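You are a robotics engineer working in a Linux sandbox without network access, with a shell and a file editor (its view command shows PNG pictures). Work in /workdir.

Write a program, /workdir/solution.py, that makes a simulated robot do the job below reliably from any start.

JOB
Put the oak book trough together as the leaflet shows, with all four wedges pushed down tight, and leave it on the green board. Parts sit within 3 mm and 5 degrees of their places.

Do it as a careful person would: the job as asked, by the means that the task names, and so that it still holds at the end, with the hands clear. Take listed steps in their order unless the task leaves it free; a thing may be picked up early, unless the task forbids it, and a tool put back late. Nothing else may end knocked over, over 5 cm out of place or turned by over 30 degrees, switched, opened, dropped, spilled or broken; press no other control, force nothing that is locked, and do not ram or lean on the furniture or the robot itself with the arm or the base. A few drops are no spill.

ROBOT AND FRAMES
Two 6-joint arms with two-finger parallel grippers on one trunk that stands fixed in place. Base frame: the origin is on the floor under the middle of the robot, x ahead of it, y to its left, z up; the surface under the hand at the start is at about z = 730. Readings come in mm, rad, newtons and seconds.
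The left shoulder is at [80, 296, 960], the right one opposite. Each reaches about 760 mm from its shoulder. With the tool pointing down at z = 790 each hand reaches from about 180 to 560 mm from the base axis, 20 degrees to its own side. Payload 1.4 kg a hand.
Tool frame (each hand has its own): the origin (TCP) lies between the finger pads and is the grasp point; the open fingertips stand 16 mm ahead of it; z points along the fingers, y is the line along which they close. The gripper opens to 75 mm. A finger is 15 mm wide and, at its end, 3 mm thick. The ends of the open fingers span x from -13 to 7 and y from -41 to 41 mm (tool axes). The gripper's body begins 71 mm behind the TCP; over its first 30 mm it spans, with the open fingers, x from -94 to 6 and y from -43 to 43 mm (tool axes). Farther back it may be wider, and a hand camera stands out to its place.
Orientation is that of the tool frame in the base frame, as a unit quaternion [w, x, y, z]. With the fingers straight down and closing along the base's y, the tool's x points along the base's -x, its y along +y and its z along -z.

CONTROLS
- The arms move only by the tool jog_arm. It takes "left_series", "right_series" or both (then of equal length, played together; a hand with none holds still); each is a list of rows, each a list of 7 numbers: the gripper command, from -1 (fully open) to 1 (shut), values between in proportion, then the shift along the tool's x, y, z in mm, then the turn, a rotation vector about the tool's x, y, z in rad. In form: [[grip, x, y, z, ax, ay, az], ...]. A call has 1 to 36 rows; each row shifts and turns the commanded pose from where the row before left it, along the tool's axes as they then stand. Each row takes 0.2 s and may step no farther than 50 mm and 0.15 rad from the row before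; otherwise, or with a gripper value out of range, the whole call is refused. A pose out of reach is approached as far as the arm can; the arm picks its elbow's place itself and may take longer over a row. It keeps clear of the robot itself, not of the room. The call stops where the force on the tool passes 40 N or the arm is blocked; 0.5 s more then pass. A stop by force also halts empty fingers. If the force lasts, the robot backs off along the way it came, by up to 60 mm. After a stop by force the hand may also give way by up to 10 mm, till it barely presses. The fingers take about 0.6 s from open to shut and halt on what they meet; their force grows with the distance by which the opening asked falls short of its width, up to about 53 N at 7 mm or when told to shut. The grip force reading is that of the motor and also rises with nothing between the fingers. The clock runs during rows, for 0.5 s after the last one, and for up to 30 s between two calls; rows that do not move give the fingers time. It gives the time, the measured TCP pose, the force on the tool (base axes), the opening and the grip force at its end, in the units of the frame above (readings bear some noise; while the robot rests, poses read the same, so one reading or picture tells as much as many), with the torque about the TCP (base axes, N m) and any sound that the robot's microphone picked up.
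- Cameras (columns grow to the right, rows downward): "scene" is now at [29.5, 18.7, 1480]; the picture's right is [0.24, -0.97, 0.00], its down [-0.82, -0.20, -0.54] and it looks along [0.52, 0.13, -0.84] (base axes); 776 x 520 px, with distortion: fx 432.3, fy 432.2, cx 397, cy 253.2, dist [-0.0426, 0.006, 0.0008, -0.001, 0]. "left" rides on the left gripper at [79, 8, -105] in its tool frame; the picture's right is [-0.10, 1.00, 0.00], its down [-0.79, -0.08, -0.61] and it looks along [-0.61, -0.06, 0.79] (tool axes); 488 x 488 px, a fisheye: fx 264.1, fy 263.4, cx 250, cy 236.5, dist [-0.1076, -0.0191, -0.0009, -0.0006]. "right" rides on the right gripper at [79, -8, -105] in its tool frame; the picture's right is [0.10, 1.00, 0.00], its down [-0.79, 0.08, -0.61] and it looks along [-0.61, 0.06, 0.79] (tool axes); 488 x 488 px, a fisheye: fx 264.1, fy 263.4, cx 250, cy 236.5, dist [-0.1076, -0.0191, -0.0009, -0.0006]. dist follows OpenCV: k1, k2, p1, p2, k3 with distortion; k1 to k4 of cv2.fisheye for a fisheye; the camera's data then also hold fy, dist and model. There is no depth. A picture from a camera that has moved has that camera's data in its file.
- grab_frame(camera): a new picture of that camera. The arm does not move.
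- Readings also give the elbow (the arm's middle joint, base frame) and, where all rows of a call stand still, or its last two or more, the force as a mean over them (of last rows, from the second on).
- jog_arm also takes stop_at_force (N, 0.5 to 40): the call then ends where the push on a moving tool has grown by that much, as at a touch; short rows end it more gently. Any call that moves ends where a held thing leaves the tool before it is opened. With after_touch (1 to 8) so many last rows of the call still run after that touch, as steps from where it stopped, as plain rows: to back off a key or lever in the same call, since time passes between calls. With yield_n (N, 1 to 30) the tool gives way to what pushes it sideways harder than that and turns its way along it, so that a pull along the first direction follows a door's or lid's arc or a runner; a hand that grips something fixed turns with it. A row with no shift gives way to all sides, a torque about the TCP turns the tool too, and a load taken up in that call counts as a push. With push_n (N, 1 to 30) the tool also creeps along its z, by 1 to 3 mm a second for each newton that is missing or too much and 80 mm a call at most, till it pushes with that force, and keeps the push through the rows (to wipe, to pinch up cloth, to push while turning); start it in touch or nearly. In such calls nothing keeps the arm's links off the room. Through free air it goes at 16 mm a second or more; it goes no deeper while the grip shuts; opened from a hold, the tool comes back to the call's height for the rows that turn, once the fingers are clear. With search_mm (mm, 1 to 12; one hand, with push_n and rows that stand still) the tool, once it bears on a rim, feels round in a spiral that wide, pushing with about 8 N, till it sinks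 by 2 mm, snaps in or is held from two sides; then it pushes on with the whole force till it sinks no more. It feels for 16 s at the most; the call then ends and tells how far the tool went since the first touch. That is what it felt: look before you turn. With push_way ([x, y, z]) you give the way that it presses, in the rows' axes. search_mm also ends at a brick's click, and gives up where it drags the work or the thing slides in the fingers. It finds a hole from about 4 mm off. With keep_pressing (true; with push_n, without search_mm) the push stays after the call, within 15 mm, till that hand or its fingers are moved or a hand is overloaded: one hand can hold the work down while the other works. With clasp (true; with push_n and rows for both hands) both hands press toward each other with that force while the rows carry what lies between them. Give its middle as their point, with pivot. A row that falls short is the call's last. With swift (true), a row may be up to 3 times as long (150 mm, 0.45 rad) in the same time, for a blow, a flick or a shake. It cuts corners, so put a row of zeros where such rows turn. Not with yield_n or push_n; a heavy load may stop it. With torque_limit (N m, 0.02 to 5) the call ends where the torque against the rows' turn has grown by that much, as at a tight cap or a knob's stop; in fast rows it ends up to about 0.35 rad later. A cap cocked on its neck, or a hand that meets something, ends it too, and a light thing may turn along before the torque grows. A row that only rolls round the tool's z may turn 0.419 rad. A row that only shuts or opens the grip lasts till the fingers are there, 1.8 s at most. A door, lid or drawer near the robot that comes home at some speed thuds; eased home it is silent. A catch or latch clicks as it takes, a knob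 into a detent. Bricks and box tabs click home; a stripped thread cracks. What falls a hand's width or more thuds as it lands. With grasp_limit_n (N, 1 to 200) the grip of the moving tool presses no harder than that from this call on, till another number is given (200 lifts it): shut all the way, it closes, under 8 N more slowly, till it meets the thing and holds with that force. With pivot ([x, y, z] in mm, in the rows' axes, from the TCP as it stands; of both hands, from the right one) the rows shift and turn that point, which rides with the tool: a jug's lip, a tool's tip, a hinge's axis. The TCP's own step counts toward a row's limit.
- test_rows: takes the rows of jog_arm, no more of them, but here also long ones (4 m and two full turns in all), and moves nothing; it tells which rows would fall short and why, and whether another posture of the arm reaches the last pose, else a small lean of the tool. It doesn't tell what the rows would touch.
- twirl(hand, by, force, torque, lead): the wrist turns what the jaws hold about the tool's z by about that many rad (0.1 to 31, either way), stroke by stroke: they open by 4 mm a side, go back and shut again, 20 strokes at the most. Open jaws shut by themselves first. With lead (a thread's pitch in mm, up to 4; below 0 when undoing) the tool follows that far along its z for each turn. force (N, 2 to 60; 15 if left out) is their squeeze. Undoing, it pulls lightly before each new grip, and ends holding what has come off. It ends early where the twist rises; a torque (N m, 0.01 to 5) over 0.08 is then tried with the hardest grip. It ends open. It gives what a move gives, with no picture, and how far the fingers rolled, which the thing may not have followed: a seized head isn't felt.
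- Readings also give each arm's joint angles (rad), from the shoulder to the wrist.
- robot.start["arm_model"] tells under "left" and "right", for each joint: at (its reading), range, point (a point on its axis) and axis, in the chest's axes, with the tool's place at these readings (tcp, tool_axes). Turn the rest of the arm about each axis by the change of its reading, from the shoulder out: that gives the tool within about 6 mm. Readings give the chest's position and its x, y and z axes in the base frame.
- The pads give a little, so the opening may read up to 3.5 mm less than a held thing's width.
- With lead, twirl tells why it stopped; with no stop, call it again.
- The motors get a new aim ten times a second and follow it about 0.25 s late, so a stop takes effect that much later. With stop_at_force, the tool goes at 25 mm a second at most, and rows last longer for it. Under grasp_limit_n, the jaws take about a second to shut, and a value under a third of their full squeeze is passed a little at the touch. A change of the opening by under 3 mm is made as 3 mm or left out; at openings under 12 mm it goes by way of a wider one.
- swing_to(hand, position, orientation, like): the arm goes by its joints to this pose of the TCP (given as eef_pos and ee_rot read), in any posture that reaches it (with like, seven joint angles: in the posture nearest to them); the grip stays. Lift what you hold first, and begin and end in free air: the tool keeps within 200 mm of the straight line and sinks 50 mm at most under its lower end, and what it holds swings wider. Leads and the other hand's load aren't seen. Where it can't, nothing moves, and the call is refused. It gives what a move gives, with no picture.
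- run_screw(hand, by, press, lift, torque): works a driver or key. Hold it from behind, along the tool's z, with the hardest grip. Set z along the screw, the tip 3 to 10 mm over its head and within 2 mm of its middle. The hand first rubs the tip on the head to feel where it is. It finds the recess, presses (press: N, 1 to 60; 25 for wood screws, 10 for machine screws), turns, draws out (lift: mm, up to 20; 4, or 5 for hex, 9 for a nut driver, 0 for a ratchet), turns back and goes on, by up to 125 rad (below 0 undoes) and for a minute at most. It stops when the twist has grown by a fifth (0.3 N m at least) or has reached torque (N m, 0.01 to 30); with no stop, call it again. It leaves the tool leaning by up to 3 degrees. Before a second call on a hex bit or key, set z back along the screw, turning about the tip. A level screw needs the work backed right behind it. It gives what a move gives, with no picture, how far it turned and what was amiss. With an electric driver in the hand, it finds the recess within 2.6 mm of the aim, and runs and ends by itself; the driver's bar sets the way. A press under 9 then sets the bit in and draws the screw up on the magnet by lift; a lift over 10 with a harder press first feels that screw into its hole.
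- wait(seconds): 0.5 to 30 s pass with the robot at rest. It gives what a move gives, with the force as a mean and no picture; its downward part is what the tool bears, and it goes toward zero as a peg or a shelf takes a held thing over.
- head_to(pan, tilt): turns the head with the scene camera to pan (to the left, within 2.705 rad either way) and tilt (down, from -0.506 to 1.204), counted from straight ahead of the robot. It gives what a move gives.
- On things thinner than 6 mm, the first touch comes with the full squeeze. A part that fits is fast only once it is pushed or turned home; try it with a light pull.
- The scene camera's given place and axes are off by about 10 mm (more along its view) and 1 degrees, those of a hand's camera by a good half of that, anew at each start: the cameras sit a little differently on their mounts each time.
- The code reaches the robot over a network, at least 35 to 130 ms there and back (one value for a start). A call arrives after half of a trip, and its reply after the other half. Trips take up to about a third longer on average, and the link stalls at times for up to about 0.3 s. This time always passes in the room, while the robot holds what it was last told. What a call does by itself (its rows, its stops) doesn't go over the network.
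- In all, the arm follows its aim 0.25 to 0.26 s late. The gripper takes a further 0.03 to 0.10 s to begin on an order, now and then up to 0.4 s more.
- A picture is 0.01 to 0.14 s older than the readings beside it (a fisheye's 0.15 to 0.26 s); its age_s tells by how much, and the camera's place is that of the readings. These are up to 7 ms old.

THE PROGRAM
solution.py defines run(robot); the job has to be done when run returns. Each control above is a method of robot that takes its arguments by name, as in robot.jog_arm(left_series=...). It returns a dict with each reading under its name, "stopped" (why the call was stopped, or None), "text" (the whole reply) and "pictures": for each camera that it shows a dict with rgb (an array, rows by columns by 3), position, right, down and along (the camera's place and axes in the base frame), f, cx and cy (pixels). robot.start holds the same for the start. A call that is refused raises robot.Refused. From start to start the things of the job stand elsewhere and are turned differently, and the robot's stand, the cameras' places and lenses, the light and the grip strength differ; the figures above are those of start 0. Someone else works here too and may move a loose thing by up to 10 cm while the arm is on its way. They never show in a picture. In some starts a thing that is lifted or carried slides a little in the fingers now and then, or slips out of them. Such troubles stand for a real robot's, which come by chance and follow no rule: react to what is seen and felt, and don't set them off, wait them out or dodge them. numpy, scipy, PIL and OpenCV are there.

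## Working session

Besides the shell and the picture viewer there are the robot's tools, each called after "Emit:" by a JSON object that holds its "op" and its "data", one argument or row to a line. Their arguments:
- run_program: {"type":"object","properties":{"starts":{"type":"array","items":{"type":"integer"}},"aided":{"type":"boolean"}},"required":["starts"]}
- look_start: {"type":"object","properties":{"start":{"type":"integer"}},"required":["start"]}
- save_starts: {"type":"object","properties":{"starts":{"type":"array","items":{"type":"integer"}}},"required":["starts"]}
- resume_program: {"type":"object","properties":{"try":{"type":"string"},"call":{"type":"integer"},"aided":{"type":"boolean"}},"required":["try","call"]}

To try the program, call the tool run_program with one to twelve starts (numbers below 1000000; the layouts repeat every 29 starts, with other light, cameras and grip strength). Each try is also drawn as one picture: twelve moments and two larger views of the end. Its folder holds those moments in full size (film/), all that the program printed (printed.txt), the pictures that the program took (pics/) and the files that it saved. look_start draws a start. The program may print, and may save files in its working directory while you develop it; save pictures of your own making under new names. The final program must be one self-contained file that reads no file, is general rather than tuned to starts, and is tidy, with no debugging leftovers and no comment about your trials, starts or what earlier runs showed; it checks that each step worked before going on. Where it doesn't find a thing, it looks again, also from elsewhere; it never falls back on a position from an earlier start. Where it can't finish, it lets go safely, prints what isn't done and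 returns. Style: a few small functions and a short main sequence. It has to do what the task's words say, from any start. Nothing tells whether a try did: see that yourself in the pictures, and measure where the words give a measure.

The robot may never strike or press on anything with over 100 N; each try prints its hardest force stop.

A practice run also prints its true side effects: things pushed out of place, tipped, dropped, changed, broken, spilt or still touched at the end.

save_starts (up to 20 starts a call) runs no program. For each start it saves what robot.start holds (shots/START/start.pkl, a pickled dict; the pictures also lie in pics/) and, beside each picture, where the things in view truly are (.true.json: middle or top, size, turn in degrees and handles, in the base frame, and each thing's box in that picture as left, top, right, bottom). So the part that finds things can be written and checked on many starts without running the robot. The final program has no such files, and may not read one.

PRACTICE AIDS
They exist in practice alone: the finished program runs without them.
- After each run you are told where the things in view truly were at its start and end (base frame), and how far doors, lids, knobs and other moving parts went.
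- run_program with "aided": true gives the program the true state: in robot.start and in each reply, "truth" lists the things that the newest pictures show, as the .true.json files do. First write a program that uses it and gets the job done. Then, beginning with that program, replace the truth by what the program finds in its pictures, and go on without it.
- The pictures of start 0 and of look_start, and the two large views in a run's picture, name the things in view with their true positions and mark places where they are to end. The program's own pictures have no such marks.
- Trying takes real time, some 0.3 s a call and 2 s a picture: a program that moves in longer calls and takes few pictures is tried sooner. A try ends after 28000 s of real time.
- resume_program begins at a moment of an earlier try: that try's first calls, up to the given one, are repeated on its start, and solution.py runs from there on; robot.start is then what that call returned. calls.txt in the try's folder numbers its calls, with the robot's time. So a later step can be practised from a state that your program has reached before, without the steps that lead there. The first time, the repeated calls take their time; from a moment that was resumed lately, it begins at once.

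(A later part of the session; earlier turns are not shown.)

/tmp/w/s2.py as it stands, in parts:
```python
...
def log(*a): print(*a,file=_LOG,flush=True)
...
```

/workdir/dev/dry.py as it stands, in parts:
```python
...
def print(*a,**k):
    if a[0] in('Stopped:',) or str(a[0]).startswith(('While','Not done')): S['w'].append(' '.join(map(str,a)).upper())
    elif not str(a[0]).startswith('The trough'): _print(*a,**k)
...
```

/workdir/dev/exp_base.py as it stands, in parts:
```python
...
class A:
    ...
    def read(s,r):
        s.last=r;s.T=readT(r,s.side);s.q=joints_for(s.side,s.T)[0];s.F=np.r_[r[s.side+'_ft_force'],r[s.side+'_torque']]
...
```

```bash
cd /workdir; cat src/f_bench.py src/g_move.py
```

```text
# ---------------------------------------------------------------- the bench: what is where

# The point that a joined part turns about.
PIVOTS = {"shelf": (0, 119, 0), "rail": (0, 119, 0), "end": (-21, 0, 39), "wedge": (0, 0, 36)}
# For each kind of joint: how far it may stray between two looks, and its lower and upper limits (mm, degrees).
PLAY = {"loose": ((0.2, 1, 0.2, 1, 0.3, 1), (-0.3, -48, -0.3, -4, -2, -4), (0.3, 0, 0.3, 4, 2, 4)),
        "wedged": ((0.2, 0.4, 0.2, 1, 0.3, 0.7), (-0.3, -2, -0.3, -4, -2, -3), (0.3, 0, 0.3, 4, 2, 3)),
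        "framed": ((0.2, 0.4, 0.2, 0.1, 0.3, 0.1), (-0.4, -2.5, -0.4, -0.2, -1, -0.2), (0.4, 2.5, 0.4, 0.2, 1, 0.2)),
        "pocket": ((0.1,) * 6, (-0.2,) * 6, (0.2,) * 6),
        "slot": ((0.2, 0.3, 0.4, 0.7, 0.4, 0.5), (-0.4, -1, -2, -4, -2, -3), (0.4, 1.5, 40, 4, 2, 3))}


def misfit(part, target, point=(0, 0, 0)):
    """How far a point of the part is from where the target pose has it, and its turn in degrees, in the target's axes."""
    off = inv(target) @ part.T
    return np.r_[apply(off, point) - point, np.degrees(rotvec(off))]


def sunk(bar, end, side):
    """How far the bar's tenon on that side (1: left) reaches into or through the end."""
    return END_HALF + side * apply(inv(end.T) @ bar.T, (0, side * TIP, 0))[1]


def share_found(things):
    """What share of these things' outlines the last pictures showed, and how much of them was in view."""
    in_view = sum(t.in_view for t in things)
    return sum(t.found * t.in_view for t in things) / max(in_view, 1), in_view


class Bench:
    """The robot's hands and cameras, the board and the parts."""

    def __init__(self, robot):
        self.robot = robot
        self.left, self.right = self.hands = Hand(robot, "left"), Hand(robot, "right")
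        self.left.other, self.right.other = self.right, self.left
        self.head = Thing("head", camera_pose(robot.start["pictures"]["scene"]))
        self.head.attach(None, 0.5, 0.05)
        self.head.camera = Thing("scene", self.head.T, parent=self.head)
        self.board = Thing("board", shift(z=BOARD_Z), SHAPES["board"])
        self.parts = [Thing(name, np.eye(4), SHAPES[name]) for name in ("shelf", "rail", "end", "end", "block")]
        self.shelf, self.rail, *self.ends, self.block = self.parts
        self.bars = self.shelf, self.rail
        self.wedges = [Thing("wedge", shift(x, 0, 5), SHAPES["wedge"]) for x in POCKETS]
        self.parts += self.wedges
        self.joints = {wedge: (self.block, wedge.T) for wedge in self.wedges}
        self.tight, self.views, self.block_home = [], [], None
        self.relink()

    def seats(self, part):
        """Where a part can be joined: each host with the part's pose in its axes."""
        if part in self.wedges:
            return [(self.block, shift(x, 0, 5)) for x in POCKETS] + [(bar, slot_of(bar.name, s)) for bar in self.bars for s in (1, -1)]
        if part is self.ends[1]:
            return [(self.shelf, inv(seat_of("shelf")) @ seat_of("end"))]
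        return [(self.ends[0], seat_of(part.name))] if part in self.bars else []

    def wedge_in(self, bar, side):
        return next((w for w in self.wedges if self.host(w) is bar and self.joints[w][1][1, 3] * side > 0), None)

    def host(self, part):
        return self.joints.get(part, [None])[0]

    def height(self, wedge):
        """How far a wedge stands above its seat."""
        host, seat = self.joints[wedge]
        return misfit(wedge, host.T @ seat)[2]

    def joint(self, part):
        """A joined part's host, its seat there and its play. Between two standing ends the rail keeps parallel to the shelf."""
        host, seat = self.joints[part]
        if part in self.wedges:
            return host, seat, PLAY["pocket" if host is self.block else "slot"]
        if part is self.rail and self.ends[1] in self.joints and self.right.load is not self.ends[1]:
            return self.shelf, inv(seat_of("shelf")) @ seat, PLAY["framed"]
        return host, seat, PLAY["wedged" if self.wedge_in(part, 1) in self.tight else "loose"]

    def view(self, camera):
        return View(self.robot.grab_frame(camera=camera.name)["pictures"][camera.name], camera)

    def blockers(self):
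        return [t for hand in self.hands for t in (hand.palm, *hand.fingers.values())]

    def relink(self):
        """Hangs each part on what bears it: a hand, a part that it is joined to, or the board."""
        loads = {hand.load: hand for hand in self.hands if hand.load}
        joints = {part: self.joint(part) for part in self.joints}
        for part in self.parts:
            part.attach(None, 0, 0)
        hung = list(loads)
        for root in list(loads) + self.parts:
            if root in loads:
                give = 0.1 if loads[root].firm else 1.5
                root.attach(loads[root], (give, 0.4, give), (0.5, give, 0.5), loads[root].T)
            elif root in hung:
                continue
            else:
                root.rest()
                hung.append(root)
            chain = [] if root in self.wedges else [root]
            for near in chain:
                for part, (host, seat, (stray, *limits)) in joints.items():
                    far = {part: host, host: part}.get(near)
                    if far and far not in hung:
                        point = PIVOTS[part.name]
                        frame = host.T @ seat @ pose(point)
                        off = misfit(part, host.T @ seat, point).clip(*limits)
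                        motion = frame @ pose(off[:3], np.radians(off[3:])) @ inv(part.T @ pose(point))
                        far.place((motion if far is part else inv(motion)) @ far.T)
                        far.attach(near, stray[:3], stray[3:], frame)
                        hung.append(far)
                        chain.append(far)

    def look(self, *eyes):
        """Takes pictures with these hands or the head, and brings their poses and those of the parts in line with them."""
        views = self.views = [self.view(eye.camera) for eye in eyes]
        hands = [hand for hand in self.hands if hand in eyes or hand.load]
        for hand in hands:
            hand.expect()
        self.relink()
        free = sorted({*eyes, *hands, *self.parts}, key=lambda t: (len(t.lineage()), t.name))

        def restore(state):
            for thing, (T, thing.found, thing.in_view) in state.items():
                thing.place(T)

        def explain(scale, reaches):
            share = fit(views, [self.board] + self.parts, {t: t.freedom(scale) for t in free}, self.blockers(), reaches)
            return share, {t: (t.T, t.found, t.in_view) for t in free}
        before = {t: (t.T, t.found, t.in_view) for t in free}
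        share, best = explain(1, FINE)
        if share < 0.85:
            restore(before)
            other_share, other = explain(2.5, COARSE + FINE)
            share, best = (other_share, other) if other_share > share + 0.03 else (share, best)
        restore(best)
        for root, drop in itertools.product([p for p in self.parts if p.parent not in self.parts], (0, 18, 36)):
            found, in_view = share_found(root.family())
            if found < 0.7 and in_view > 30 and (root.parent or not drop):  # it may have been pushed, or have slid in the fingers
                root.place(shift(z=-drop) @ root.T)
                others = [p for p in self.parts if p not in root.family()]
                fit(views, root.family(), {root: root.freedom(8)}, others + self.blockers(), COARSE + FINE)
                other_share, other = explain(1, FINE[2:])
                if other_share > share and (np.array(share_found(root.family())) > (found + 0.15, 0.7 * in_view)).all():
                    share, best = other_share, other
                restore(best)
        for hand in hands:
            hand.learn(share > 0.8 and not hand.load)
        return share


# ---------------------------------------------------------------- moving about

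# Room that is left to the leaflet behind the board and to other things beside it, in the board's axes.
SURROUNDS = Shape([box((190, 600), (-900, 900), (0, 280)), box((100, 600), (-900, -515), (0, 220))], pitch=50)
# The robot's trunk and shoulders, which it will not take its hands near.
TRUNK = Shape([box((-200, 172), (-412, 412), (600, 868))] + [box((-20, 140), (y - 70, y + 70), (600, 985)) for y in (300, -300)], pitch=50)
DETOURS = sorted(box((0, -50, -120), (0, 45, 110), (0, 30, 70, 120, 190)), key=norm)


def clearance(bench, hand, T, opening=None, skip=(), alone=False):
    """The smallest gap (mm) between anything else and the hand with what it carries, at tool pose T."""
    centres, radii = hand.balls(T, hand.opening if opening is None else opening)
    as_read = links(hand.side, joints_for(hand.side, inv(hand.base) @ T)[0] - hand.offsets)[-1]
    gaps = [(TRUNK.distance(apply(as_read @ inv(T), centres)) - radii).min() - 3]
    parts = [p for p in bench.parts if p not in skip]
    gaps.append((centres[:, 2] - np.where(radii > 0, radii, -12)).min() - BOARD_Z)
    carried = [p for p in parts if p in hand.family()]
    for part in carried:
        points = apply(T @ inv(hand.T) @ part.T, part.shape.points[::7])
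        centres, radii = np.vstack([centres, points]), np.r_[radii, 0.025 * norm(points - T[:3, 3], axis=1)]
        gaps.append(points[:, 2].min() + 12 - BOARD_Z)
    gaps.append((SURROUNDS.distance(apply(inv(bench.board.T), centres)) - radii).min())
    gaps += [(p.shape.distance(apply(inv(p.T), centres)) - radii).min() for p in parts if p not in carried]
    if not alone:
        theirs, their_radii = hand.other.balls(hand.other.T, hand.other.opening)
        gaps.append((cdist(centres, theirs) - radii[:, None] - their_radii).min() - 5)
    return min(gaps)


def ease(bench, hand, poses, opening=None, skip=()):
    """Ratings of the hand's reach and room at these poses: 1 or more is ample, below 0 it cannot be there."""
    yield from (hand.joints(T)[1] / 0.25 for T in poses)
    yield from (clearance(bench, hand, T, opening, skip, True) / 10 for T in poses)


def choose(options, ratings):
    """The first of the options whose ratings are all ample, else the one whose worst is best; and that rating."""
    best = None, -np.inf
    for option in options:
        worst = 1
        for rating in ratings(option):
            worst = min(worst, rating)
            if worst < best[1] + 0.05:
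                break
        else:
            best = option, worst
            if worst > 0.95:
                break
    return best


def detours(hand, T):
    """Joint angles at pose T and round it: nearer to the robot, out to the hand's own side and higher up."""
    around = [hand.joints(pose(offset * (1, hand.sign, 1)) @ T)[0] for offset in DETOURS]
    return around[:1] + [q.clip(LOW + (0.1, 0.1, 0.62, 0.1, 0.1, 0.1), HIGH - 0.1) for q in around[1:]]


def leg(hand, start, end):
    """Joint angles from one posture to another, a row's step apart."""
    change = gap(hand.pose_at(start), hand.pose_at(end))
    count = int(max(norm(change[:3]) / 25, norm(change[3:]) / 0.11, np.abs(end - start).max() / 0.1) + 0.99)
    return list(np.linspace(start, end, count + 1)[1:])


def travel(bench, hand, goal):
    """Takes the hand to a pose by the shortest way that is free."""
    if hand.joints(goal)[1] < 0:
        raise Trouble(f"the {hand.name} cannot reach its place")
    ends = [(P[:3, 3], clearance(bench, hand, P)) for P in (hand.T, goal)]
    least = min(5, *(room for _, room in ends)) - 3
    stops = detours(hand, hand.T) + detours(hand, goal)
    places, last = np.array([hand.pose_at(q)[:3, 3] for q in stops]), len(DETOURS)

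    def rate(i, j):
        path = [stops[i]] + leg(hand, stops[i], stops[j])
        halves = [q for a, b in zip(path, path[1:]) for q in ((a + b) / 2, b)]
        for P in map(hand.pose_at, halves[2::5] + halves):
            wanted = min(20, *(room + 0.3 * norm(P[:3, 3] - at) - 2 for at, room in ends))
            yield (clearance(bench, hand, P) - least) / (wanted - least)
    worst = functools.cache(lambda i, j: min(rate(i, j), default=1))
    routes = sorted(([0, i, last + j, last] for i in range(last) for j in range(last)), key=lambda r: norm(np.diff(places[r], axis=0), axis=1).sum())
    route, rating = choose(routes, lambda r: itertools.chain([worst(*r[:2]), worst(*r[2:])], rate(*r[1:3])))
    if rating < 0:
        raise Trouble(f"the {hand.name} has no free way")
    hand.follow([q for i, j in zip(route, route[1:]) for q in leg(hand, stops[i], stops[j])] or [hand.q])


def make_way(bench, hand, goal):
    """Moves the hand aside where the other hand, with its load, would come too near it at that goal."""
    other, now = hand.other, hand.other.T

    def ratings(q):
        for T in (goal, now):
            other.place(T)
            room = clearance(bench, hand, hand.pose_at(q))
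            other.place(now)
            yield room / 20
    if min(ratings(hand.q)) < 1:
        travel(bench, hand, hand.pose_at(choose(detours(hand, hand.T), ratings)[0]))


def park(bench, hand):
    travel(bench, hand, shift(290, 440 * hand.sign, 1000) @ tool(-45 * hand.sign, 25))


def viewpoints(bench):
    """Pictures of the board: from the head, then from each empty hand held over it."""
    yield bench.view(bench.head.camera)
    for y, hand in itertools.product((200, 0), bench.hands):
        if not hand.load:
            places = [bench.board.T @ shift(x, hand.sign * (y - nearer), 190) @ tool(0, -10) for nearer in (0, 70, -70, -140, 140) for x in (0, -60, -120)]
            place, rating = choose(places, lambda T: ease(bench, hand, [T]))
            if rating > 0.3:
                travel(bench, hand, place)
                bench.look(hand)
                yield bench.views[0]
                park(bench, hand)


def find_again(bench, lost):
    """Finds the lost parts, and any others that are not where they were thought to be."""
    for view in viewpoints(bench):
        bench.relink()
        loose = sorted((p for p in bench.parts if p.lineage()[-1] in bench.parts), key=lambda p: len(p.lineage()))
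        fit([view], loose, {p: p.freedom(2) for p in loose}, bench.blockers() + [p for p in bench.parts if p not in loose], FINE[2:])
        doubted = [p for p in loose if p in lost or (p.found < 0.75 and p.in_view > 25 and not view.fisheye)]
        for part in doubted:
            part.found = 0
        lost = [p for p in doubted if not search(bench, view, p)]
        if not lost:
            return rejoin(bench)
    raise Trouble(f"the {lost[0].name} was not found", lost[0])


def survey(bench):
    """Finds the board, the parts and the hands."""
    for hand in bench.hands:
        hand.glide(shift(z=1000 - hand.at[2]) @ hand.T, 25)
        bench.board.place(shift(450, 50, BOARD_Z))
        park(bench, hand)
    for pan, tilt in ((None, None), (0, 1.0), (0.4, 1.0), (-0.4, 1.0)):
        if tilt:
            bench.robot.head_to(pan=pan, tilt=tilt)
            bench.head.place(camera_pose(bench.robot.grab_frame(camera="scene")["pictures"]["scene"]))
        view = bench.view(bench.head.camera)
        if find_board(bench, view):
            break
    else:
        raise Trouble("the green board was not found")
    lost = [p for p in (*bench.bars, *bench.ends, bench.block) if not search(bench, view, p)]
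    things = [bench.board] + bench.parts
    fit([view], things, {t: t.freedom(2) for t in things} | {bench.head: bench.head.freedom(20)}, bench.blockers(), FINE[2:])
    for hand in bench.hands:
        for yaw in (45, 25, 60):
            if locate_hand(bench, hand):
                break
            travel(bench, hand, shift(310, 380 * hand.sign, 980) @ tool(-yaw * hand.sign, 10))
        else:
            raise Trouble(f"the {hand.name}'s camera does not make out the board")
    if lost:
        find_again(bench, lost)
    bench.ends.sort(key=lambda end: -end.at[1])
```

```bash
cd /workdir; cat src/h_grip.py src/f_find.py; cat dev/hooks.py
```

```text
# ---------------------------------------------------------------- taking, carrying and letting go

# Each part's width between fingers that close along its x, y or z, and the room left on either side as they come and go.
WIDTHS = {"shelf": (58, 0, 18), "rail": (18, 0, 44), "end": (0, 18, 0), "block": (0, 44, 0), "wedge": (7.6, 12.3, 0)}
ROOM = {"shelf": 8.5, "rail": 11, "end": 14, "block": 12, "wedge": 7}


def width_at(part, grasp):
    return WIDTHS[part.name][np.abs(grasp[:3, 1]).argmax()]


def opening_for(part, grasp):
    return width_at(part, grasp) + 2 * ROOM[part.name]


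def grasps(hand, part):
    """Tool poses, in the part's axes, in which the hand can hold it as it lies."""
    up = part.T[2, :3]
    if part.name == "end":
        return [shift(-18, 0, 98) @ tool(0, pitch) for pitch in (35, 20, 50)] * bool(up[2] > 0.7)
    if part.name == "block":
        return [shift(-55, 0, 24) @ tool(0, pitch) for pitch in (30, 15, 45)]
    if part.name == "wedge":
        across = np.cross(up, Z) / norm(np.cross(up, Z))
        lying = pose((0, 0, 22), np.column_stack([np.cross(across, up), across, up]))
        return [lying @ shift(z=12.5) @ tool(yaw, pitch) for pitch in (0, 20, -20) for yaw in (0, 180)]
    places = {"left": (0, -25), "right": (-25, -50)}[hand.side]
    return [spin(Y, 0 if up[2] > 0.7 else -90) @ shift(0, y, 9) @ tool(-90 * hand.sign, pitch) for y in places for pitch in (28, 40, 15)]


def best_grasp(bench, hand, part, T):
    """The easiest grasp on the part, were it at pose T, and its rating."""
    def ratings(grasp):
        return ease(bench, hand, [T @ grasp @ shift(z=-back) for back in (0, 30, 65)], opening_for(part, grasp), part.family())
    return choose(grasps(hand, part), ratings)


def off_by(hand, T):
    miss = gap(hand.T, T)
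    return norm(np.r_[miss[:3], 50 * miss[3:]])


def gauge(bench, wedge):
    """Finds in the last picture how deep a wedge sits in its slot. Mainly its two ends show that, so each depth is tried."""
    bar, seat = bench.joints[wedge]
    others = [p for p in bench.parts if p is not wedge] + bench.blockers()

    def hits_less_misses(T):
        wedge.place(T)
        fit(bench.views, [wedge], {wedge: wedge.freedom()}, others, FINE[-2:])
        return (2 * wedge.found - 1) * wedge.in_view
    hits_less_misses(max((bar.T @ slot_of(bar.name, np.sign(seat[1, 3]), depth) for depth in np.arange(TIGHT + 1, 8, -1.5)), key=hits_less_misses))


def come_near(bench, hand, part, grasp):
    """Brings the open hand in front of its grasp on a part, and makes sure of the part from there.

    From afar a hand arrives a good way off, most of all the first time, so it first stops where it has room for that."""
    front, room = grasp @ shift(z=-65), 40 if hand.hold is None else 14
    first, _ = choose(detours(hand, part.T @ front), lambda q: [clearance(bench, hand, hand.pose_at(q)) / room])
    for k in range(4):
        travel(bench, hand, part.T @ front if k else hand.pose_at(first))
        hand.set_opening(opening_for(part, grasp))
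        bench.look(hand)
        if part in bench.wedges and bench.host(part) in bench.bars:
            gauge(bench, part)
        elif part.found < 0.75 and not part.parent:
            search(bench, bench.views[0], part)
        if part.found > 0.5 and off_by(hand, part.T @ front) < 22:
            return
    raise Trouble(f"the {part.name} is not where it was", part)


def take(bench, hand, part, grasp):
    """Closes the hand on a part; `grasp` is the tool's pose in the part's axes."""
    come_near(bench, hand, part, grasp)
    within = 1 if part.name == "wedge" else 1.6
    for back in (25, 0, 0, 0):
        goal, seen_at = part.T @ grasp @ shift(z=-back), part.at
        if off_by(hand, goal) < 1.5 * within:
            break
        if off_by(hand, goal) > 12:
            hand.glide(goal @ shift(z=-3))
        hand.settle(goal, 3 if back else within)
        bench.look(hand)
        if norm(part.at - seen_at) > 12 or (part.found < 0.5 and (back or part not in bench.wedges)):
            raise Trouble(f"the {part.name} has moved", part)
    hand.set_opening(0)
    hand.width = width_at(part, grasp)
    if abs(hand.opening + 1 - hand.width) > 3:
        raise Trouble(f"the {hand.name} missed the {part.name}", part)
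    hand.load, hand.hold, hand.standing, hand.firm, part.handled = part, apply(inv(hand.T), part.at), True, False, True
    bench.relink()


def carry_to(hand, T):
    """The tool pose that brings the hand's load to pose T."""
    return T @ inv(hand.load.T) @ hand.T


def check_hold(hand):
    part = hand.load
    if hand.opening < hand.width - 4.5 or share_found(part.family())[0] < 0.4:
        raise Trouble(f"the {hand.name} has lost the {part.name}", part)
    if part.name == "end" and norm(apply(hand.T, hand.hold) - part.at) > 18:
        raise Trouble(f"the {part.name} has slid in the {hand.name}", part)


def lift(bench, hand, mm):
    hand.standing = False
    hand.glide(shift(z=mm) @ hand.T, 8)
    bench.look(hand)
    check_hold(hand)


def release(bench, hand):
    """Opens the hand and draws it back."""
    part, hand.load = hand.load, None
    hand.follow([hand.q])
    hand.set_opening(hand.width + 2 * ROOM[part.name])
    bench.relink()
    hand.glide(hand.T @ shift(z=-45))
    bench.look(hand)


def corners_of(bench, part, T):
    """The corners of a part and of what hangs on it, were it at pose T."""
    return np.vstack([apply(T @ inv(part.T) @ p.T, p.shape.corners) for p in part.family() if p in bench.parts])


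def resting(bench, part, T):
    """Pose T, tipped about its x axis till a bar that sticks out of it touches the board too."""
    if bench.shelf not in part.family()[1:] or bench.ends[1] in part.family():
        return T
    edge = T @ shift(y=-END_HALF)
    _, y, z = apply(inv(edge), corners_of(bench, part, T)).T
    return edge @ pose(turn=X * np.min(z[y < -100] / -y[y < -100])) @ inv(edge) @ T


def on_board(bench, points):
    return (np.abs(apply(inv(bench.board.T), points)[:, :2]) < (162, 375)).all()


def spots(bench, part, yaws):
    """Places on the board for a part: where it is, then the others from the nearest on."""
    places = [bench.board.T @ shift(x, y) @ spin(Z, yaw) for x in range(-90, 91, 15) for y in range(-340, 261, 20) for yaw in yaws]
    places.sort(key=lambda T: norm(T[:2, 3] - part.at[:2]) + 3 * abs(heading(inv(flat(part.T)) @ T)))
    return [T for T in [flat(part.T)] + places if on_board(bench, corners_of(bench, part, T))]


def stand(bench, hand, T):
    """Sets the load on the board at pose T and keeps hold of it."""
    if not hand.standing or norm(hand.load.at - T[:3, 3]) > 5:
        if hand.standing:
            lift(bench, hand, 8)
        travel(bench, hand, shift(z=7) @ carry_to(hand, T))
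        bench.look(hand)
        check_hold(hand)
        hand.glide(shift(z=1) @ carry_to(hand, T), 3)
        hand.standing = True
    hand.glide(carry_to(hand, T), 3)
    bench.look(hand)


def put_down(bench, hand, T):
    stand(bench, hand, T)
    if bench.shelf in hand.load.family()[1:]:
        stand(bench, hand, resting(bench, hand.load, flat(hand.load.T)))
    release(bench, hand)


def fetch(bench, hand, part):
    """Takes a part; the other hand first brings it nearer where this one cannot reach it."""
    if hand.load is part:
        return
    if hand.load:
        set_aside(bench, hand)
    helper, lie = hand.other, inv(flat(part.T)) @ part.T
    alone = part not in bench.joints and part is not bench.host(bench.shelf)
    if alone and best_grasp(bench, hand, part, part.T)[1] < 0.4 < best_grasp(bench, helper, part, part.T)[1]:
        if helper.load:
            set_aside(bench, helper)
        take(bench, helper, part, best_grasp(bench, helper, part, part.T)[0])

        def ratings(T):
            yield from ease(bench, helper, [carry_to(helper, T)], helper.opening + 17)
            yield 1.3 * best_grasp(bench, hand, part, T)[1]
        yaws = range(0, 360, 45) if part in bench.wedges else (0, -12, -24)
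        put_down(bench, helper, choose([T @ lie for T in spots(bench, part, yaws)], ratings)[0])
        park(bench, helper)
    grasp, rating = best_grasp(bench, hand, part, part.T)
    if rating < -0.3:
        raise Trouble(f"the {hand.name} cannot get at the {part.name}")
    take(bench, hand, part, grasp)


def set_aside(bench, hand):
    """Puts the hand's load down on the nearest free place."""
    part = hand.load
    if not hand.standing:
        lie = min(LIES[part.name], key=lambda L: (L @ inv(part.T) @ hand.T)[2, 2])
        places = [resting(bench, part, T @ lie) for T in spots(bench, part, range(0, 360, 45) if part in bench.wedges else (0, -20, 20))]
        stand(bench, hand, choose(places, lambda T: ease(bench, hand, [carry_to(hand, T), carry_to(hand, T) @ shift(z=-45)], hand.opening + 20))[0])
    if bench.shelf in part.family()[1:]:
        stand(bench, hand, resting(bench, part, flat(part.T)))
    release(bench, hand)


# ---------------------------------------------------------------- finding things with no first guess

LIES = {
    "shelf": [shift(z=9), shift(z=29) @ spin(Y, 90)],
    "rail": [shift(z=22), shift(z=9) @ spin(Y, 90)],
    "end": [np.eye(4), pose((0, 65, 9), X * np.pi / 2), pose((0, -65, 9), -X * np.pi / 2)],
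    "block": [np.eye(4)],
    "wedge": [pose((-32, 0, 3.8), Y * np.pi / 2), *(shift(0, 32 * s, 4.8) @ spin(X, 86.8 * s) for s in (1, -1))],
}


def flat(T):
    """The pose on the board under pose T, with the same heading."""
    return shift(*T[:2, 3], BOARD_Z) @ spin(Z, heading(T))


def plane_map(view, colour, centre, blockers):
    """How well each spot on the board's plane, 2 mm apart, shows a material; what is known to hide it counts as not."""
    corner = np.array([centre[0] - 400, centre[1] - 700, BOARD_Z])
    spots = corner + 2.0 * np.stack([*np.mgrid[:400, :700], np.zeros((400, 700))], -1)
    pixels, inside = view.project(spots)
    like = (likeness(view.sample(pixels), colour) * inside).astype(np.float32)
    eye = view.camera.at
    for thing in blockers:
        for corners in thing.shape.pieces:
            points = apply(thing.T, corners)
            if points[:, 2].max() < eye[2] - 10:
                shadow = eye + (points - eye) * ((eye[2] - BOARD_Z) / (eye[2] - points[:, 2:]))
                cv2.fillConvexPoly(like, cv2.convexHull(((shadow - corner)[:, 1::-1] / 2).round().astype(np.int32)), 0)
    return cv2.GaussianBlur(like, (0, 0), 0.8), corner


def guesses(view, part, lie, like, corner, region):
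    """The likeliest poses of a part that lies in the given way, by its outline in a plane map."""
    shape, eye = part.shape, view.camera.at
    some, middle = slice(None, None, max(1, len(shape.points) // 110)), apply(lie, shape.corners.mean(0))

    def at(points, values=like):
        shadow = eye[:2] + (points[..., :2] - eye[:2]) * ((eye[2] - BOARD_Z) / (eye[2] - points[..., 2:]))
        cells = ((shadow - corner[:2]) / 2 + 0.5).astype(int)
        return values[cells[..., 0].clip(0, like.shape[0] - 1), cells[..., 1].clip(0, like.shape[1] - 1)]
    places = region + [0, 0, middle[2]]
    places = places[(at(places) > 0.5) & (at(places, cv2.blur(like, (61, 61))) < 0.85)]
    results, widest = [], 180 if part.name in ("end", "wedge") else 90
    for yaw in np.arange(-widest, widest, 600 / np.ptp(shape.corners, axis=0).max()):
        T = spin(Z, yaw) @ pose(-middle) @ lie
        likely = places[at(places[:, None] + 0.8 * apply(T, shape.corners[::2])).mean(1) > 0.6]
        points, a, b = apply(T, shape.points[some]), shape.side_a[some] @ T[:3, :3].T, shape.side_b[some] @ T[:3, :3].T
        outline = ((eye - likely) @ a.T > 0) != ((eye - likely) @ b.T > 0)
        edge = likely[:, None] + points
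        score = ((at(edge - 2.5 * (a + b)) - at(edge + 3.5 * (a + b))) * outline).sum(1) / outline.sum(1)
        results += [(score[k], pose(likely[k]) @ T) for k in np.argsort(-score)[:20]]
    best = []
    for _, T in sorted(results, key=lambda r: -r[0])[:200]:
        if len(best) < 4 and all(np.abs(apply(T, shape.corners) - apply(B, shape.corners)).max() > 15 for B in best):
            best.append(T)
    return best


def search(bench, view, part):
    """Looks for a part where it was, in the wedges' seats, and all over the board and round it. Gives whether it was found."""
    known = [p for p in bench.parts if p.found > 0.6 and p not in part.family()] + bench.blockers()
    before = part.T

    def nearby():
        places = [host.T @ seat @ shift(z=up) for host, seat in bench.seats(part) for up in (0, 15)] if part in bench.wedges else []
        return [before] + [T for T in places if all(norm(w.at - T[:3, 3]) > 19 for w in bench.wedges if w in known)]

    def anywhere():
        like, corner = plane_map(view, part.shape.colour, bench.board.at, known)
        x, y = (260, 480) if part in bench.wedges else (168, 400)
        region = box(np.arange(-x, x + 1, 4), np.arange(-y, y + 1, 4), [0])
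        beyond = (np.abs(region[:, :2]) - (165, 380)).max(1)
        if part in bench.wedges:  # the shadow of the board's edge looks like a wedge
            region = region[(beyond < -6) | (beyond > 22)]
        for lie in [inv(flat(before)) @ before] * (part in bench.bars and bool(part.children)) + LIES[part.name]:
            yield from guesses(view, part, lie, like, corner, apply(bench.board.T, region))
    part.rest()
    for seeds, least in ((nearby, 0.65 if part in bench.wedges else 0.9), (lambda: itertools.chain([before], anywhere()), 0.7)):
        part.found = best_fit([view], [part], part, seeds(), 3, known + part.family()[1:], [(6, 4, 3, 2, 2)], enough=0.9)
        if part.found > least:
            return True
    part.place(before)
    part.found = 0
    return False


def rejoin(bench):
    """Works out from where the parts are which of them are joined."""
    bench.joints = {}
    for part in bench.parts:
        for host, seat in bench.seats(part):
            _, low, high = PLAY["slot" if part in bench.wedges else "loose"]
            off = misfit(part, host.T @ seat, PIVOTS[part.name])
            if np.abs(off - off.clip(low, high)).max() < 5:
                bench.joints[part] = host, seat
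    bench.tight = [w for w in bench.tight if bench.host(w) in bench.bars]
    bench.relink()


def find_board(bench, view):
    like, corner = plane_map(view, "green", (480, 0), [])
    results = []
    for yaw in range(-30, 31, 2):
        stencil = np.zeros((360, 480), np.float32)
        for grow, value in ((25, -1), (0, 1)):
            corners = apply(spin(Z, yaw), box((-165 - grow, 165 + grow), (-380 - grow, 380 + grow), [0]))
            cv2.fillConvexPoly(stencil, cv2.convexHull((corners[:, 1::-1] / 2 + (240, 180)).astype(np.int32)), value)
        score = cv2.filter2D(like, -1, stencil, borderType=cv2.BORDER_CONSTANT) / (stencil > 0).sum()
        cell = np.unravel_index(score.argmax(), score.shape)
        results.append((score.max(), pose(corner + 2 * np.r_[cell, 0]) @ spin(Z, yaw)))
    score, T = max(results, key=lambda r: r[0])
    bench.board.place(T)
    bench.board.rest()
    freedom = {bench.board: bench.board.freedom(20), bench.head: bench.head.freedom(20)}
    return score > 0.4 and fit([view], [bench.board], freedom, bench.blockers(), (16,) + FINE) > 0.5


def locate_hand(bench, hand):
    """Finds how the camera sits on the gripper from the fingers in its picture, then the hand's true pose from the board and the parts."""
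    view = bench.view(hand.camera)
    seeds = [hand.T @ pose(off) @ inv(hand.T) @ hand.camera.T for off in (0 * X, 7 * X, -7 * X, 7 * Z, -7 * Z, 6 * Y, -6 * Y)]
    if best_fit([view], list(hand.fingers.values()), hand.camera, seeds, 1, [hand.palm], enough=0.92) < 0.6:
        return False
    seeds = [moved(hand.T, np.r_[0, 0, 0, 0.07 * axis]) for axis in (0 * Y, Y, -Y, X, -X, Z, -Z)]
    if best_fit([view], [bench.board] + bench.parts, hand, seeds, 2.5, bench.blockers()) < 0.6:
        return False
    hand.learn(True)
    return True


# ======== DEV HOOKS
import sys, pickle, time as _time, base64 as _b64
_count=[0]; CAP=[1150,4]
class _Cap(Exception): pass
_look=Bench.look; _view=Bench.view; _views=[]
def _v(self,camera):
    r=self.robot.grab_frame(camera=camera.name); v=View(r["pictures"][camera.name],camera); _views.append(v)
    tr=r.get('truth') or []
    for t in (tr['things'] if isinstance(tr,dict) else tr):
        k=t['name']; c=np.array(t.get('centre',t.get('top')),float); old=_TR.setdefault(k,[])
        if not any(norm(c-o)<0.6 for o in old[-12:]):
            old.append(c); print(_count[0],_now(self),k,c,t.get('size'),t.get('yaw'),file=_TL,flush=True)
    if camera.name=='scene' and sys._getframe(1).f_code.co_name not in('look','<listcomp>'): pickle.dump((encode(self,([],{})),[('scene',{**v.lens,'rgb':cv2.imencode('.png',v.lens['rgb'])[1]})]),open('s%03d.pkl'%_count[0],'wb'))
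    return v
_TR={}; _TL=open('truth.txt','w')
Bench.view=_v
_LOG=open('log.txt','w')
def log(*a): print(*a,file=_LOG,flush=True)
def _dump(self,tag=''):
    for v in _views:
        im=overlay(v,[self.board]+self.parts,self.blockers(),2)
        if v.fisheye: im=im[::-1,::-1]
        cv2.imwrite('v%03d_%s.jpg'%(_count[0],v.camera.name),im[:,:,::-1],[1,85])
    _views.clear(); _count[0]+=1
def _now(b): return max(h.reply['time_s'] for h in b.hands)
def _l(self,*hands,**k):
    if _now(self)>CAP[0]: log('CAP'); raise _Cap()
    b={h:h.T for h in (*self.hands,self.head)}; state=encode(self,(hands,k)); t=_time.process_time(); s=_look(self,*hands,**k)
    pickle.dump((state,[(v.camera.name,{**v.lens,'rgb':cv2.imencode('.png',v.lens['rgb'])[1]}) for v in _views]),open('k%03d.pkl'%_count[0],'wb'))
    log('  look',_count[0],'t=%.0f'%_now(self),'(%.1fs)'%(_time.process_time()-t),'%.2f'%s,*[h.name[0]+str((gap(b[h],h.T)*[1,1,1,57,57,57]).round(1)) for h in hands],' '.join('%s%.2f/%d'%(p.name[0],p.found,p.in_view) for p in self.parts if p.in_view>10))
    _dump(self); return s
Bench.look=_l
def checkpoint(bench,name):
    bench.robot.wait(seconds=0.51)
    pickle.dump(encode(bench),open('cp_%s.pkl'%name,'wb'))
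    log('checkpoint',name,'t=',_now(bench))
def restore(robot,blob):
    return decode(pickle.loads(_b64.b64decode(blob)),robot)[0]
_upd=Hand.update; _JL=open('joints.txt','w')
def _u(self,reply):
    _upd(self,reply); s=self.side
    print(s,reply['time_s'],*joints_for(s,self.aim)[0].round(5),*self.q.round(5),*reply[s+'_ft_force'],*reply[s+'_torque'],self.opening,reply[s+'_finger_force'],file=_JL,flush=True)
    if 'text' in reply and any(w in reply['text'] for w in ('sound','click','thud','heard')): log('  SOUND',reply['time_s'],[l for l in reply['text'].split('\n') if any(w in l for w in ('sound','click','thud','heard'))])
Hand.update=_u
def _wrap(name):
    f=globals()[name]
    def g(*a,**k):
        log(name,*[x.name if isinstance(x,Thing) else x for x in a if isinstance(x,(Thing,int,float,str))]); return f(*a,**k)
    globals()[name]=g
for _n in ('take','lift','release','put_down','join','hand_over','lay_by','set_wedge','recover','park','fasten','draw_wedge','drive','start_wedge','level','start_end','set_aside','find_again','search','supply_wedge','move_block','bring_together','press_home'):
    if _n in globals(): _wrap(_n)
_feed=feed
def feed(b,hs,t,n,aside,slide=None):
    log('feed',hs[0].load.name,aside,n,'' if slide is None else 'second'); r=_feed(b,hs,t,n,aside,slide); log('  FED',hs[0].load.name,r); return r
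_brace=brace
def brace(hs,p,f): log('    brace',f); _brace(hs,p,f)
_push=push
def push(hs,p,f,sway=0):
    h=hs[0]; a=apply(inv(h.T),p); b=apply(inv(hs[-1].T),p); _push(hs,p,f,sway); R=h.load.T[:3,:3].T
    log('    push %.1f'%norm(f),'moved',R@(apply(h.T,a)-p),R@(apply(hs[-1].T,b)-p) if len(hs)>1 else '')
_choose=choose
def choose(o,r):
    t=_time.process_time(); x=_choose(o,r)
    if sys._getframe(2).f_code.co_name=='ratings' or (sys._getframe(1).f_code.co_name=='travel' and x[1]>0.9): return x
    log('  choose',sys._getframe(1).f_code.co_name,show(x[0]) if isinstance(x[0],np.ndarray) and x[0].shape==(4,4) else '','%.2f (%.1fs)'%(x[1],_time.process_time()-t)); return x
_misfit=misfit
def misfit(*a):
    m=_misfit(*a)
    if sys._getframe(1).f_code.co_name=='miss_at': log('    misfit',sys._getframe(1).f_locals['depth'],m)
    return m
def _state(b):
    o=[]
    for bar in b.bars:
        if bar in b.joints:
            o.append('%s L%.1f %s'%(bar.name[0],ENTRY-sunk(bar,b.ends[0],1),misfit(bar,b.ends[0].T@seat_of(bar.name),(0,-TIP,0))[[0,2]].round(1)))
            if b.ends[1] in b.joints or b.right.load is b.ends[1]: o.append('R%.1f'%(ENTRY-sunk(bar,b.ends[1],-1)))
    o+=['w%s%+d %.1f'%(bar.name[0],s,b.height(w)) for bar in b.bars for s in(1,-1) if (w:=b.wedge_in(bar,s))]
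    return 'tilt %.1f '%np.degrees(b.ends[0].T[2,1])+' '.join(o)
_l0=Bench.look
def _l2(self,*e):
    s=_l0(self,*e)
    if self.shelf in self.joints and sys._getframe(1).f_code.co_name in('press_home','drive','release','level','start_wedge','come_near','miss_at'): log('      ',_state(self))
    return s
Bench.look=_l2
_gauge=gauge
def gauge(b,w):
    _gauge(b,w); log('    gauge %.1f'%b.height(w),'%.2f/%d'%(w.found,w.in_view))
_search=search
def search(b,v,p):
    r=_search(b,v,p); log('    found',r,'%.2f'%p.found,show(p.T)); return r
_print=print; _tr=[0]
def print(*a,**k):
    _print(*a,**k)
    if not k:
        log('PRINT',*a)
        if str(a[0]).startswith('While'):
            _tr[0]+=1
            if _tr[0]>CAP[1]: raise _Cap()
def _cp(name):
    f=globals()[name]
    def g(b,*a):
        f(b,*a); _cp.n+=1; checkpoint(b,str(_cp.n))
    globals()[name]=g
_cp.n=0; _cp('join'); _cp('fasten')
_run=run
def run(robot):
    try: _run(robot)
    except _Cap: _print('cap')
```

```bash
cd /workdir; grep -a -n "^feed\|FED\|misfit\|push \|choose\|PRINT\|checkpoint" runs/032_start52/log.txt | head -150 | cut -c1-170
```

```text
14:  choose best_grasp [   0.    -50.      9.   -104.09  104.09   37.89] -1.78 (0.0s)
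15:  choose best_grasp [  0.     0.     9.   104.09 104.09 -37.89] 0.81 (0.0s)
16:  choose best_grasp [  0.     0.     9.   104.09 104.09 -37.89] 0.81 (0.0s)
18:  choose come_near  1.00 (0.0s)
23:  choose fetch [526.94  88.13 749.     0.     0.   -23.36] 0.90 (1.4s)
32:  choose best_grasp [   0.    -25.      9.   -104.09  104.09   37.89] 0.79 (0.0s)
34:  choose come_near  1.00 (0.0s)
41:  choose best_grasp [-18.   0.  98.   0. 145.   0.] 1.00 (0.0s)
42:  choose best_grasp [-18.   0.  98.   0. 145.   0.] 1.00 (0.0s)
44:  choose come_near  1.00 (0.0s)
49:  choose bring_together [600.15 248.96 740.     0.     0.   -19.36] 0.60 (2.9s)
50:  choose make_way  1.00 (0.0s)
51:  choose travel  0.64 (2.6s)
56:  choose travel  0.67 (3.5s)
57:feed shelf (0, 0) (0, 164.0, 0) 
59:    misfit -3 [  0.31 -18.71  -4.28  -0.77   0.4   -0.03]
61:    misfit -3 [-0.18 -5.17  0.37 -0.46  0.67 -1.45]
63:    misfit -3 [-0.23 -5.19  0.32 -0.46  0.75 -1.46]
65:    misfit -3 [-0.22 -5.32  0.17 -0.47  0.8  -1.5 ]
67:    misfit -3 [-0.94 -4.65  0.97 -0.32 -0.86 -0.42]
69:    misfit -3 [ 1.02 -4.94  0.6  -0.42 -0.28 -0.9 ]
70:    push 2.0 moved [3.76 3.93 5.31] [ 0.67 -2.58  0.01]
72:    misfit 0 [ 4.55 -1.19  7.77  0.88 -1.01 -1.62]
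73:  FED shelf False
74:feed shelf (0, 0) (0, 164.0, 0) 
76:    misfit -3 [-0.45 -3.56 -0.14 -0.61 -0.68 -0.97]
78:    misfit -3 [ 0.06 -3.39 -0.21 -0.62 -0.7  -1.16]
79:    push 2.0 moved [4.08 2.34 3.85] [ 0.11 -0.26 -0.  ]
81:    misfit 0 [ 3.01 -1.41  3.73  0.09 -0.87 -2.16]
82:  FED shelf False
83:feed shelf (1.4, 0) (0, 164.0, 0) 
85:    misfit -3 [-3.15 -1.77 -1.12 -0.86 -1.23 -1.04]
87:    misfit -3 [-0.14 -0.9  -0.15 -0.67 -1.63 -1.51]
89:    misfit -3 [-0.17 -0.96 -0.24 -0.68 -1.63 -1.43]
91:    misfit -3 [-0.25 -0.93 -0.29 -0.66 -1.61 -1.49]
93:    misfit -3 [ 0.84 -1.02 -0.47 -0.65 -0.55 -2.27]
95:    misfit -3 [ 0.43  0.13  0.85 -0.37 -0.61 -1.96]
96:    push 2.0 moved [2.77 2.19 2.35] [ 0.16 -0.35  0.19]
98:    misfit 0 [ 5.9  -1.34  2.63 -0.09 -1.52 -2.21]
99:  FED shelf False
100:feed shelf (-1.4, 0) (0, 164.0, 0) 
102:    misfit -3 [ 2.41 -0.19 -0.5  -0.64 -1.67 -1.25]
104:    misfit -3 [-0.04  0.11 -0.18 -0.58 -1.89 -0.65]
106:    misfit -3 [-0.1   0.13 -0.21 -0.6  -1.97 -0.65]
108:    misfit -3 [-0.13  0.12 -0.32 -0.61 -1.99 -0.64]
110:    misfit -3 [-0.36  0.31  0.03 -0.52 -1.32 -0.94]
112:    misfit -3 [ 0.18  0.15 -0.15 -0.58 -1.   -1.23]
113:    push 2.0 moved [5.66 0.78 1.37] [ 0.11 -0.26 -0.1 ]
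115:    misfit 0 [ 4.03 -1.45  1.76 -0.37 -0.97 -2.23]
116:  FED shelf False
117:feed shelf (0, 1.6) (0, 164.0, 0) 
119:    misfit -3 [-2.09 -0.32 -2.72 -0.88 -0.89 -1.1 ]
121:    misfit -3 [ 0.45  1.55 -0.1  -0.39 -0.73 -1.71]
122:    push 2.0 moved [-1.16  0.39  0.15] [-0.09  0.23 -0.19]
124:    misfit 0 [-0.79 -1.21  1.45 -0.35 -1.42 -1.08]
125:  FED shelf False
126:feed shelf (0, -1.6) (0, 164.0, 0) 
128:    misfit -3 [-1.07  1.68  2.79 -0.4  -1.49 -1.09]
130:    misfit -3 [ 0.43 -0.19  0.01 -0.77 -0.95 -1.68]
131:    push 2.0 moved [6.46 1.56 2.59] [ 0.23 -0.52  0.09]
133:    misfit 0 [ 5.92 -1.02  1.04 -0.33 -1.76 -2.31]
134:  FED shelf False
135:PRINT While putting the shelf on: the shelf does not enter
142:  choose travel  0.90 (3.2s)
145:  choose best_grasp [-18.   0.  98.   0. 145.   0.] 1.00 (0.0s)
146:  choose best_grasp [-18.   0.  98.   0. 145.   0.] 1.00 (0.0s)
148:  choose come_near  1.00 (0.0s)
153:  choose bring_together [597.55 246.29 740.     0.     0.   -20.18] 0.60 (1.3s)
155:  choose travel  0.81 (3.6s)
156:feed shelf (0, 0) (0, 164.0, 0) 
158:    misfit -3 [  0.03 -20.08  -9.65  -1.39   1.04  -0.05]
160:    misfit -3 [-1.29 -4.37  0.22 -0.41 -0.86 -0.05]
162:    misfit -3 [ 1.04 -4.35  0.37 -0.33  0.31 -1.05]
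164:    misfit -3 [-0.65 -4.2   0.38 -0.3  -0.56 -0.38]
166:    misfit -3 [-0.21 -4.32  0.16 -0.35 -0.22 -0.6 ]
168:    misfit -3 [-0.21 -4.3   0.19 -0.32 -0.13 -0.53]
169:    push 2.0 moved [5.84 4.55 5.85] [ 0.37 -1.21 -0.06]
171:    misfit 0 [ 5.39 -1.3   5.3   0.61 -1.05 -1.69]
172:  FED shelf False
173:feed shelf (0, 0) (0, 164.0, 0) 
175:    misfit -3 [-0.91 -1.88 -0.29 -0.35 -1.26 -0.4 ]
177:    misfit -3 [ 0.2  -1.93 -0.35 -0.3  -0.35 -1.21]
178:    push 2.0 moved [3.36 3.28 4.48] [ 0.32 -0.19  0.26]
180:    misfit 0 [ 5.93 -1.38  4.34  0.47 -0.65 -2.  ]
181:  FED shelf False
182:feed shelf (1.4, 0) (0, 164.0, 0) 
184:    misfit -3 [-1.59 -1.08  0.08 -0.24 -1.23 -0.54]
186:    misfit -3 [-0.07 -1.14  0.09 -0.22 -0.35 -1.23]
187:    push 2.0 moved [1.72 1.86 2.65] [-0.27  0.09 -0.39]
189:    misfit 0 [ 2.29 -1.25  2.88  0.3  -0.26 -1.55]
190:  FED shelf False
191:feed shelf (-1.4, 0) (0, 164.0, 0) 
193:    misfit -3 [ 2.25  0.06  0.1  -0.19 -0.31 -1.39]
195:    misfit -3 [ 0.13  0.01 -0.11 -0.23 -1.23 -0.47]
196:    push 2.0 moved [3.97 1.72 2.09] [ 0.21 -0.25  0.42]
198:    misfit 0 [ 2.22 -1.15  1.91  0.13 -1.53 -1.12]
199:  FED shelf False
200:feed shelf (0, 1.6) (0, 164.0, 0) 
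202:    misfit -3 [-4.   -0.86 -3.77 -0.5  -1.09 -0.06]
204:    misfit -3 [-1.25  1.88 -0.05  0.27 -0.71 -0.78]
206:    misfit -3 [ 0.07  1.82 -0.21  0.3  -0.17 -1.49]
207:    push 2.0 moved [ 4.64 -0.17  0.03] [ 0.01 -0.05 -0.1 ]
209:    misfit 0 [ 3.96 -1.18  1.29  0.19 -0.89 -1.87]
210:  FED shelf False
211:feed shelf (0, -1.6) (0, 164.0, 0) 
213:    misfit -3 [ 0.17  1.95  2.76  0.23 -1.15 -0.96]
215:    misfit -3 [ 0.7   0.51  0.4  -0.16 -1.32 -1.04]
217:    misfit -3 [-0.13  0.01 -0.5  -0.25 -1.35 -0.85]
219:    misfit -3 [ 0.11  0.54  0.08 -0.04 -1.5  -0.81]
221:    misfit -3 [ 0.05  0.49 -0.04 -0.09 -1.43 -0.85]
223:    misfit -3 [-0.01  0.47 -0.18 -0.11 -1.45 -0.85]
224:    push 2.0 moved [1.98 1.75 1.51] [ 0.46 -1.12  0.02]
226:    misfit 0 [ 0.58  0.86 -0.33  0.32 -1.68 -1.3 ]
227:    push 3.5 moved [ 0.32 -0.19 -0.55] [-0.16 -0.74 -0.14]
229:    misfit 0 [ 0.32  1.47 -0.63  0.36 -1.69 -1.51]
230:  FED shelf False
231:PRINT While putting the shelf on: the shelf does not enter
238:  choose travel  0.87 (3.1s)
241:  choose best_grasp [-18.   0.  98.   0. 145.   0.] 1.00 (0.0s)
242:  choose best_grasp [-18.   0.  98.   0. 145.   0.] 1.00 (0.0s)
244:  choose come_near  1.00 (0.0s)
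249:  choose bring_together [600.15 248.96 740.     0.     0.   -19.36] 0.60 (1.4s)
254:  choose travel  0.69 (4.2s)
255:feed shelf (0, 0) (0, 164.0, 0) 
257:    misfit -3 [  0.87 -18.05  -5.1   -0.59   0.71  -0.2 ]
259:    misfit -3 [-0.93 -5.74  0.35 -0.15 -0.42 -0.82]
261:    misfit -3 [-0.13 -4.54  0.38 -0.2   0.17 -1.67]
263:    misfit -3 [-0.16 -4.6   0.28 -0.19  0.15 -1.67]
265:    misfit -3 [-0.19 -4.61  0.23 -0.19  0.12 -1.69]
267:    misfit -3 [-0.23 -4.68  0.17 -0.18  0.12 -1.66]
268:    push 2.0 moved [3.1  2.24 3.33] [ 0.24 -1.96  0.06]
270:    misfit 0 [ 1.23 -1.29  4.76  0.72 -1.22 -2.  ]
271:  FED shelf False
272:feed shelf (0, 0) (0, 164.0, 0) 
274:    misfit -3 [-0.68 -1.14  0.48 -0.01 -1.81 -1.48]
276:    misfit -3 [ 0.4  -1.34  0.05  0.04 -1.3  -2.21]
278:    misfit -3 [ 0.67 -1.45 -0.39  0.02 -1.   -2.47]
280:    misfit -3 [-0.23 -1.28 -0.24  0.05 -0.9  -2.39]
282:    misfit -3 [-0.26 -1.41 -0.39  0.05 -0.86 -2.39]
284:    misfit -3 [-0.34 -1.44 -0.48  0.04 -0.87 -2.42]
285:    push 2.0 moved [5.76 2.32 2.62] [ 0.25 -0.36 -0.01]
287:    misfit 0 [ 4.83 -1.57  3.48  0.71 -1.98 -2.65]
288:  FED shelf False
289:feed shelf (1.4, 0) (0, 164.0, 0) 
291:    misfit -3 [-2.4  -1.57 -1.21 -0.06 -1.43 -1.85]
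293:    misfit -3 [ 0.96 -0.76  0.13  0.19 -1.19 -2.67]
295:    misfit -3 [-0.17 -0.67 -0.    0.19 -1.7  -2.16]
297:    misfit -3 [-0.33 -0.63 -0.04  0.19 -1.75 -2.14]
299:    misfit -3 [ 0.13 -0.79 -0.24  0.15 -1.47 -2.46]
301:    misfit -3 [-0.56 -0.29  0.21  0.28 -1.88 -2.13]
```

```bash
cd /workdir; ls runs | tail -40 | tr '\n' ' '; cat > /tmp/fs.py <<'E'
import re,sys,glob,numpy as np
def nums(s): return np.array([float(x) for x in re.findall(r'-?\d+\.?\d*(?:e-?\d+)?',s)])
for d in sorted(glob.glob('runs/03[0-9]_start*')):
    try: L=open(d+'/log.txt',errors='ignore').read().split('\n')
    except: continue
    cur=None
    for l in L:
        if l.startswith('feed '): cur=dict(name=l.split()[1],head=l[5:40],aims=[],push=[],after=[])
        elif cur and 'misfit -3' in l: cur['aims'].append(nums(l.split('[')[1]))
        elif cur and 'misfit 0' in l: cur['after'].append(nums(l.split('[')[1]))
        elif cur and '    push' in l: cur['push'].append(nums(l.split('[')[1]))
        elif cur and 'FED' in l:
            if cur['name'] in sys.argv[1:] and cur['aims'] and cur['after']:
                print(d[5:],cur['name'],l.split()[-1][0],len(cur['aims']),cur['aims'][-1].round(1),'push',cur['push'][0].round(1) if cur['push'] else '', '->',*[a[:3].round(1) for a in cur['after']],cur['after'][-1][3:].round(1))
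            cur=None
E
python3 /tmp/fs.py shelf rail | grep -v "032_start52" | cut -c1-200
```

```text
027_start18 027_start2 027_start20 027_start23 027_start25 027_start3 027_start4 027_start6 027_start8 028_start23 029_start40 029_start41 029_start42 029_start43 029_start44 029_start45 029_start46 029_start47 029_start48 029_start49 029_start50 029_start51 030_start40 030_start41 030_start42 030_start43 030_start44 030_start45 030_start46 030_start47 030_start48 030_start49 030_start50 030_start51 031_start52 031_start53 032_start52 032_start54 032_start56 032_start57 031_start53 shelf T 3 [-0.5 -2.1  0.2 -0.   0.3 -0.4] push [1.1 1.5 0. ] -> [-0.   1.8  0.3] [-0.4 15.2  0.4] [ 1.8 -0.1 -1.1]
032_start54 shelf T 4 [-0.2 -1.3  0.1  0.   0.  -0.3] push [-0.1  3.5  2.1] -> [-0.1  9.1 -0.3] [ 1.1 -0.8 -0.4]
032_start54 rail T 2 [-0.6 -1.5 -0.4 -0.6  0.4 -0.5] push [-1.1  5.2  1.5] -> [-0.8 14.2  0.6] [ 1.2 -0.3  0.8]
032_start56 shelf T 2 [-0.7 -1.5  0.1 -0.1 -0.1 -0.4] push [ 0.4  0.6 -0.5] -> [-0.1  1.6  0.3] [-0.2  7.2 -0. ] [ 0.7 -0.6 -0.8]
032_start56 rail T 2 [-0.4 -0.1 -0.  -0.7 -0.3 -0.4] push [-0.6  1.1  0.4] -> [-1.1  2.2  1. ] [-0.9 19.8  1. ] [ 1.9 -0.2  1.3]
032_start57 shelf T 4 [-0.  -1.2  0.3 -0.7 -0.1 -0.9] push [ 0.3  1.1 -0. ] -> [0.8 1.1 0. ] [-0.1 16.  -0.4] [ 0.8 -0.9  0.1]
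032_start57 rail T 2 [-0.9 -0.7 -0.1 -0.5  0.2 -0.7] push [-1.2  1.2 -0.5] -> [-1.1  2.1  0.2] [-1.1 19.7  0.5] [ 1.6 -0.3  1. ]
```

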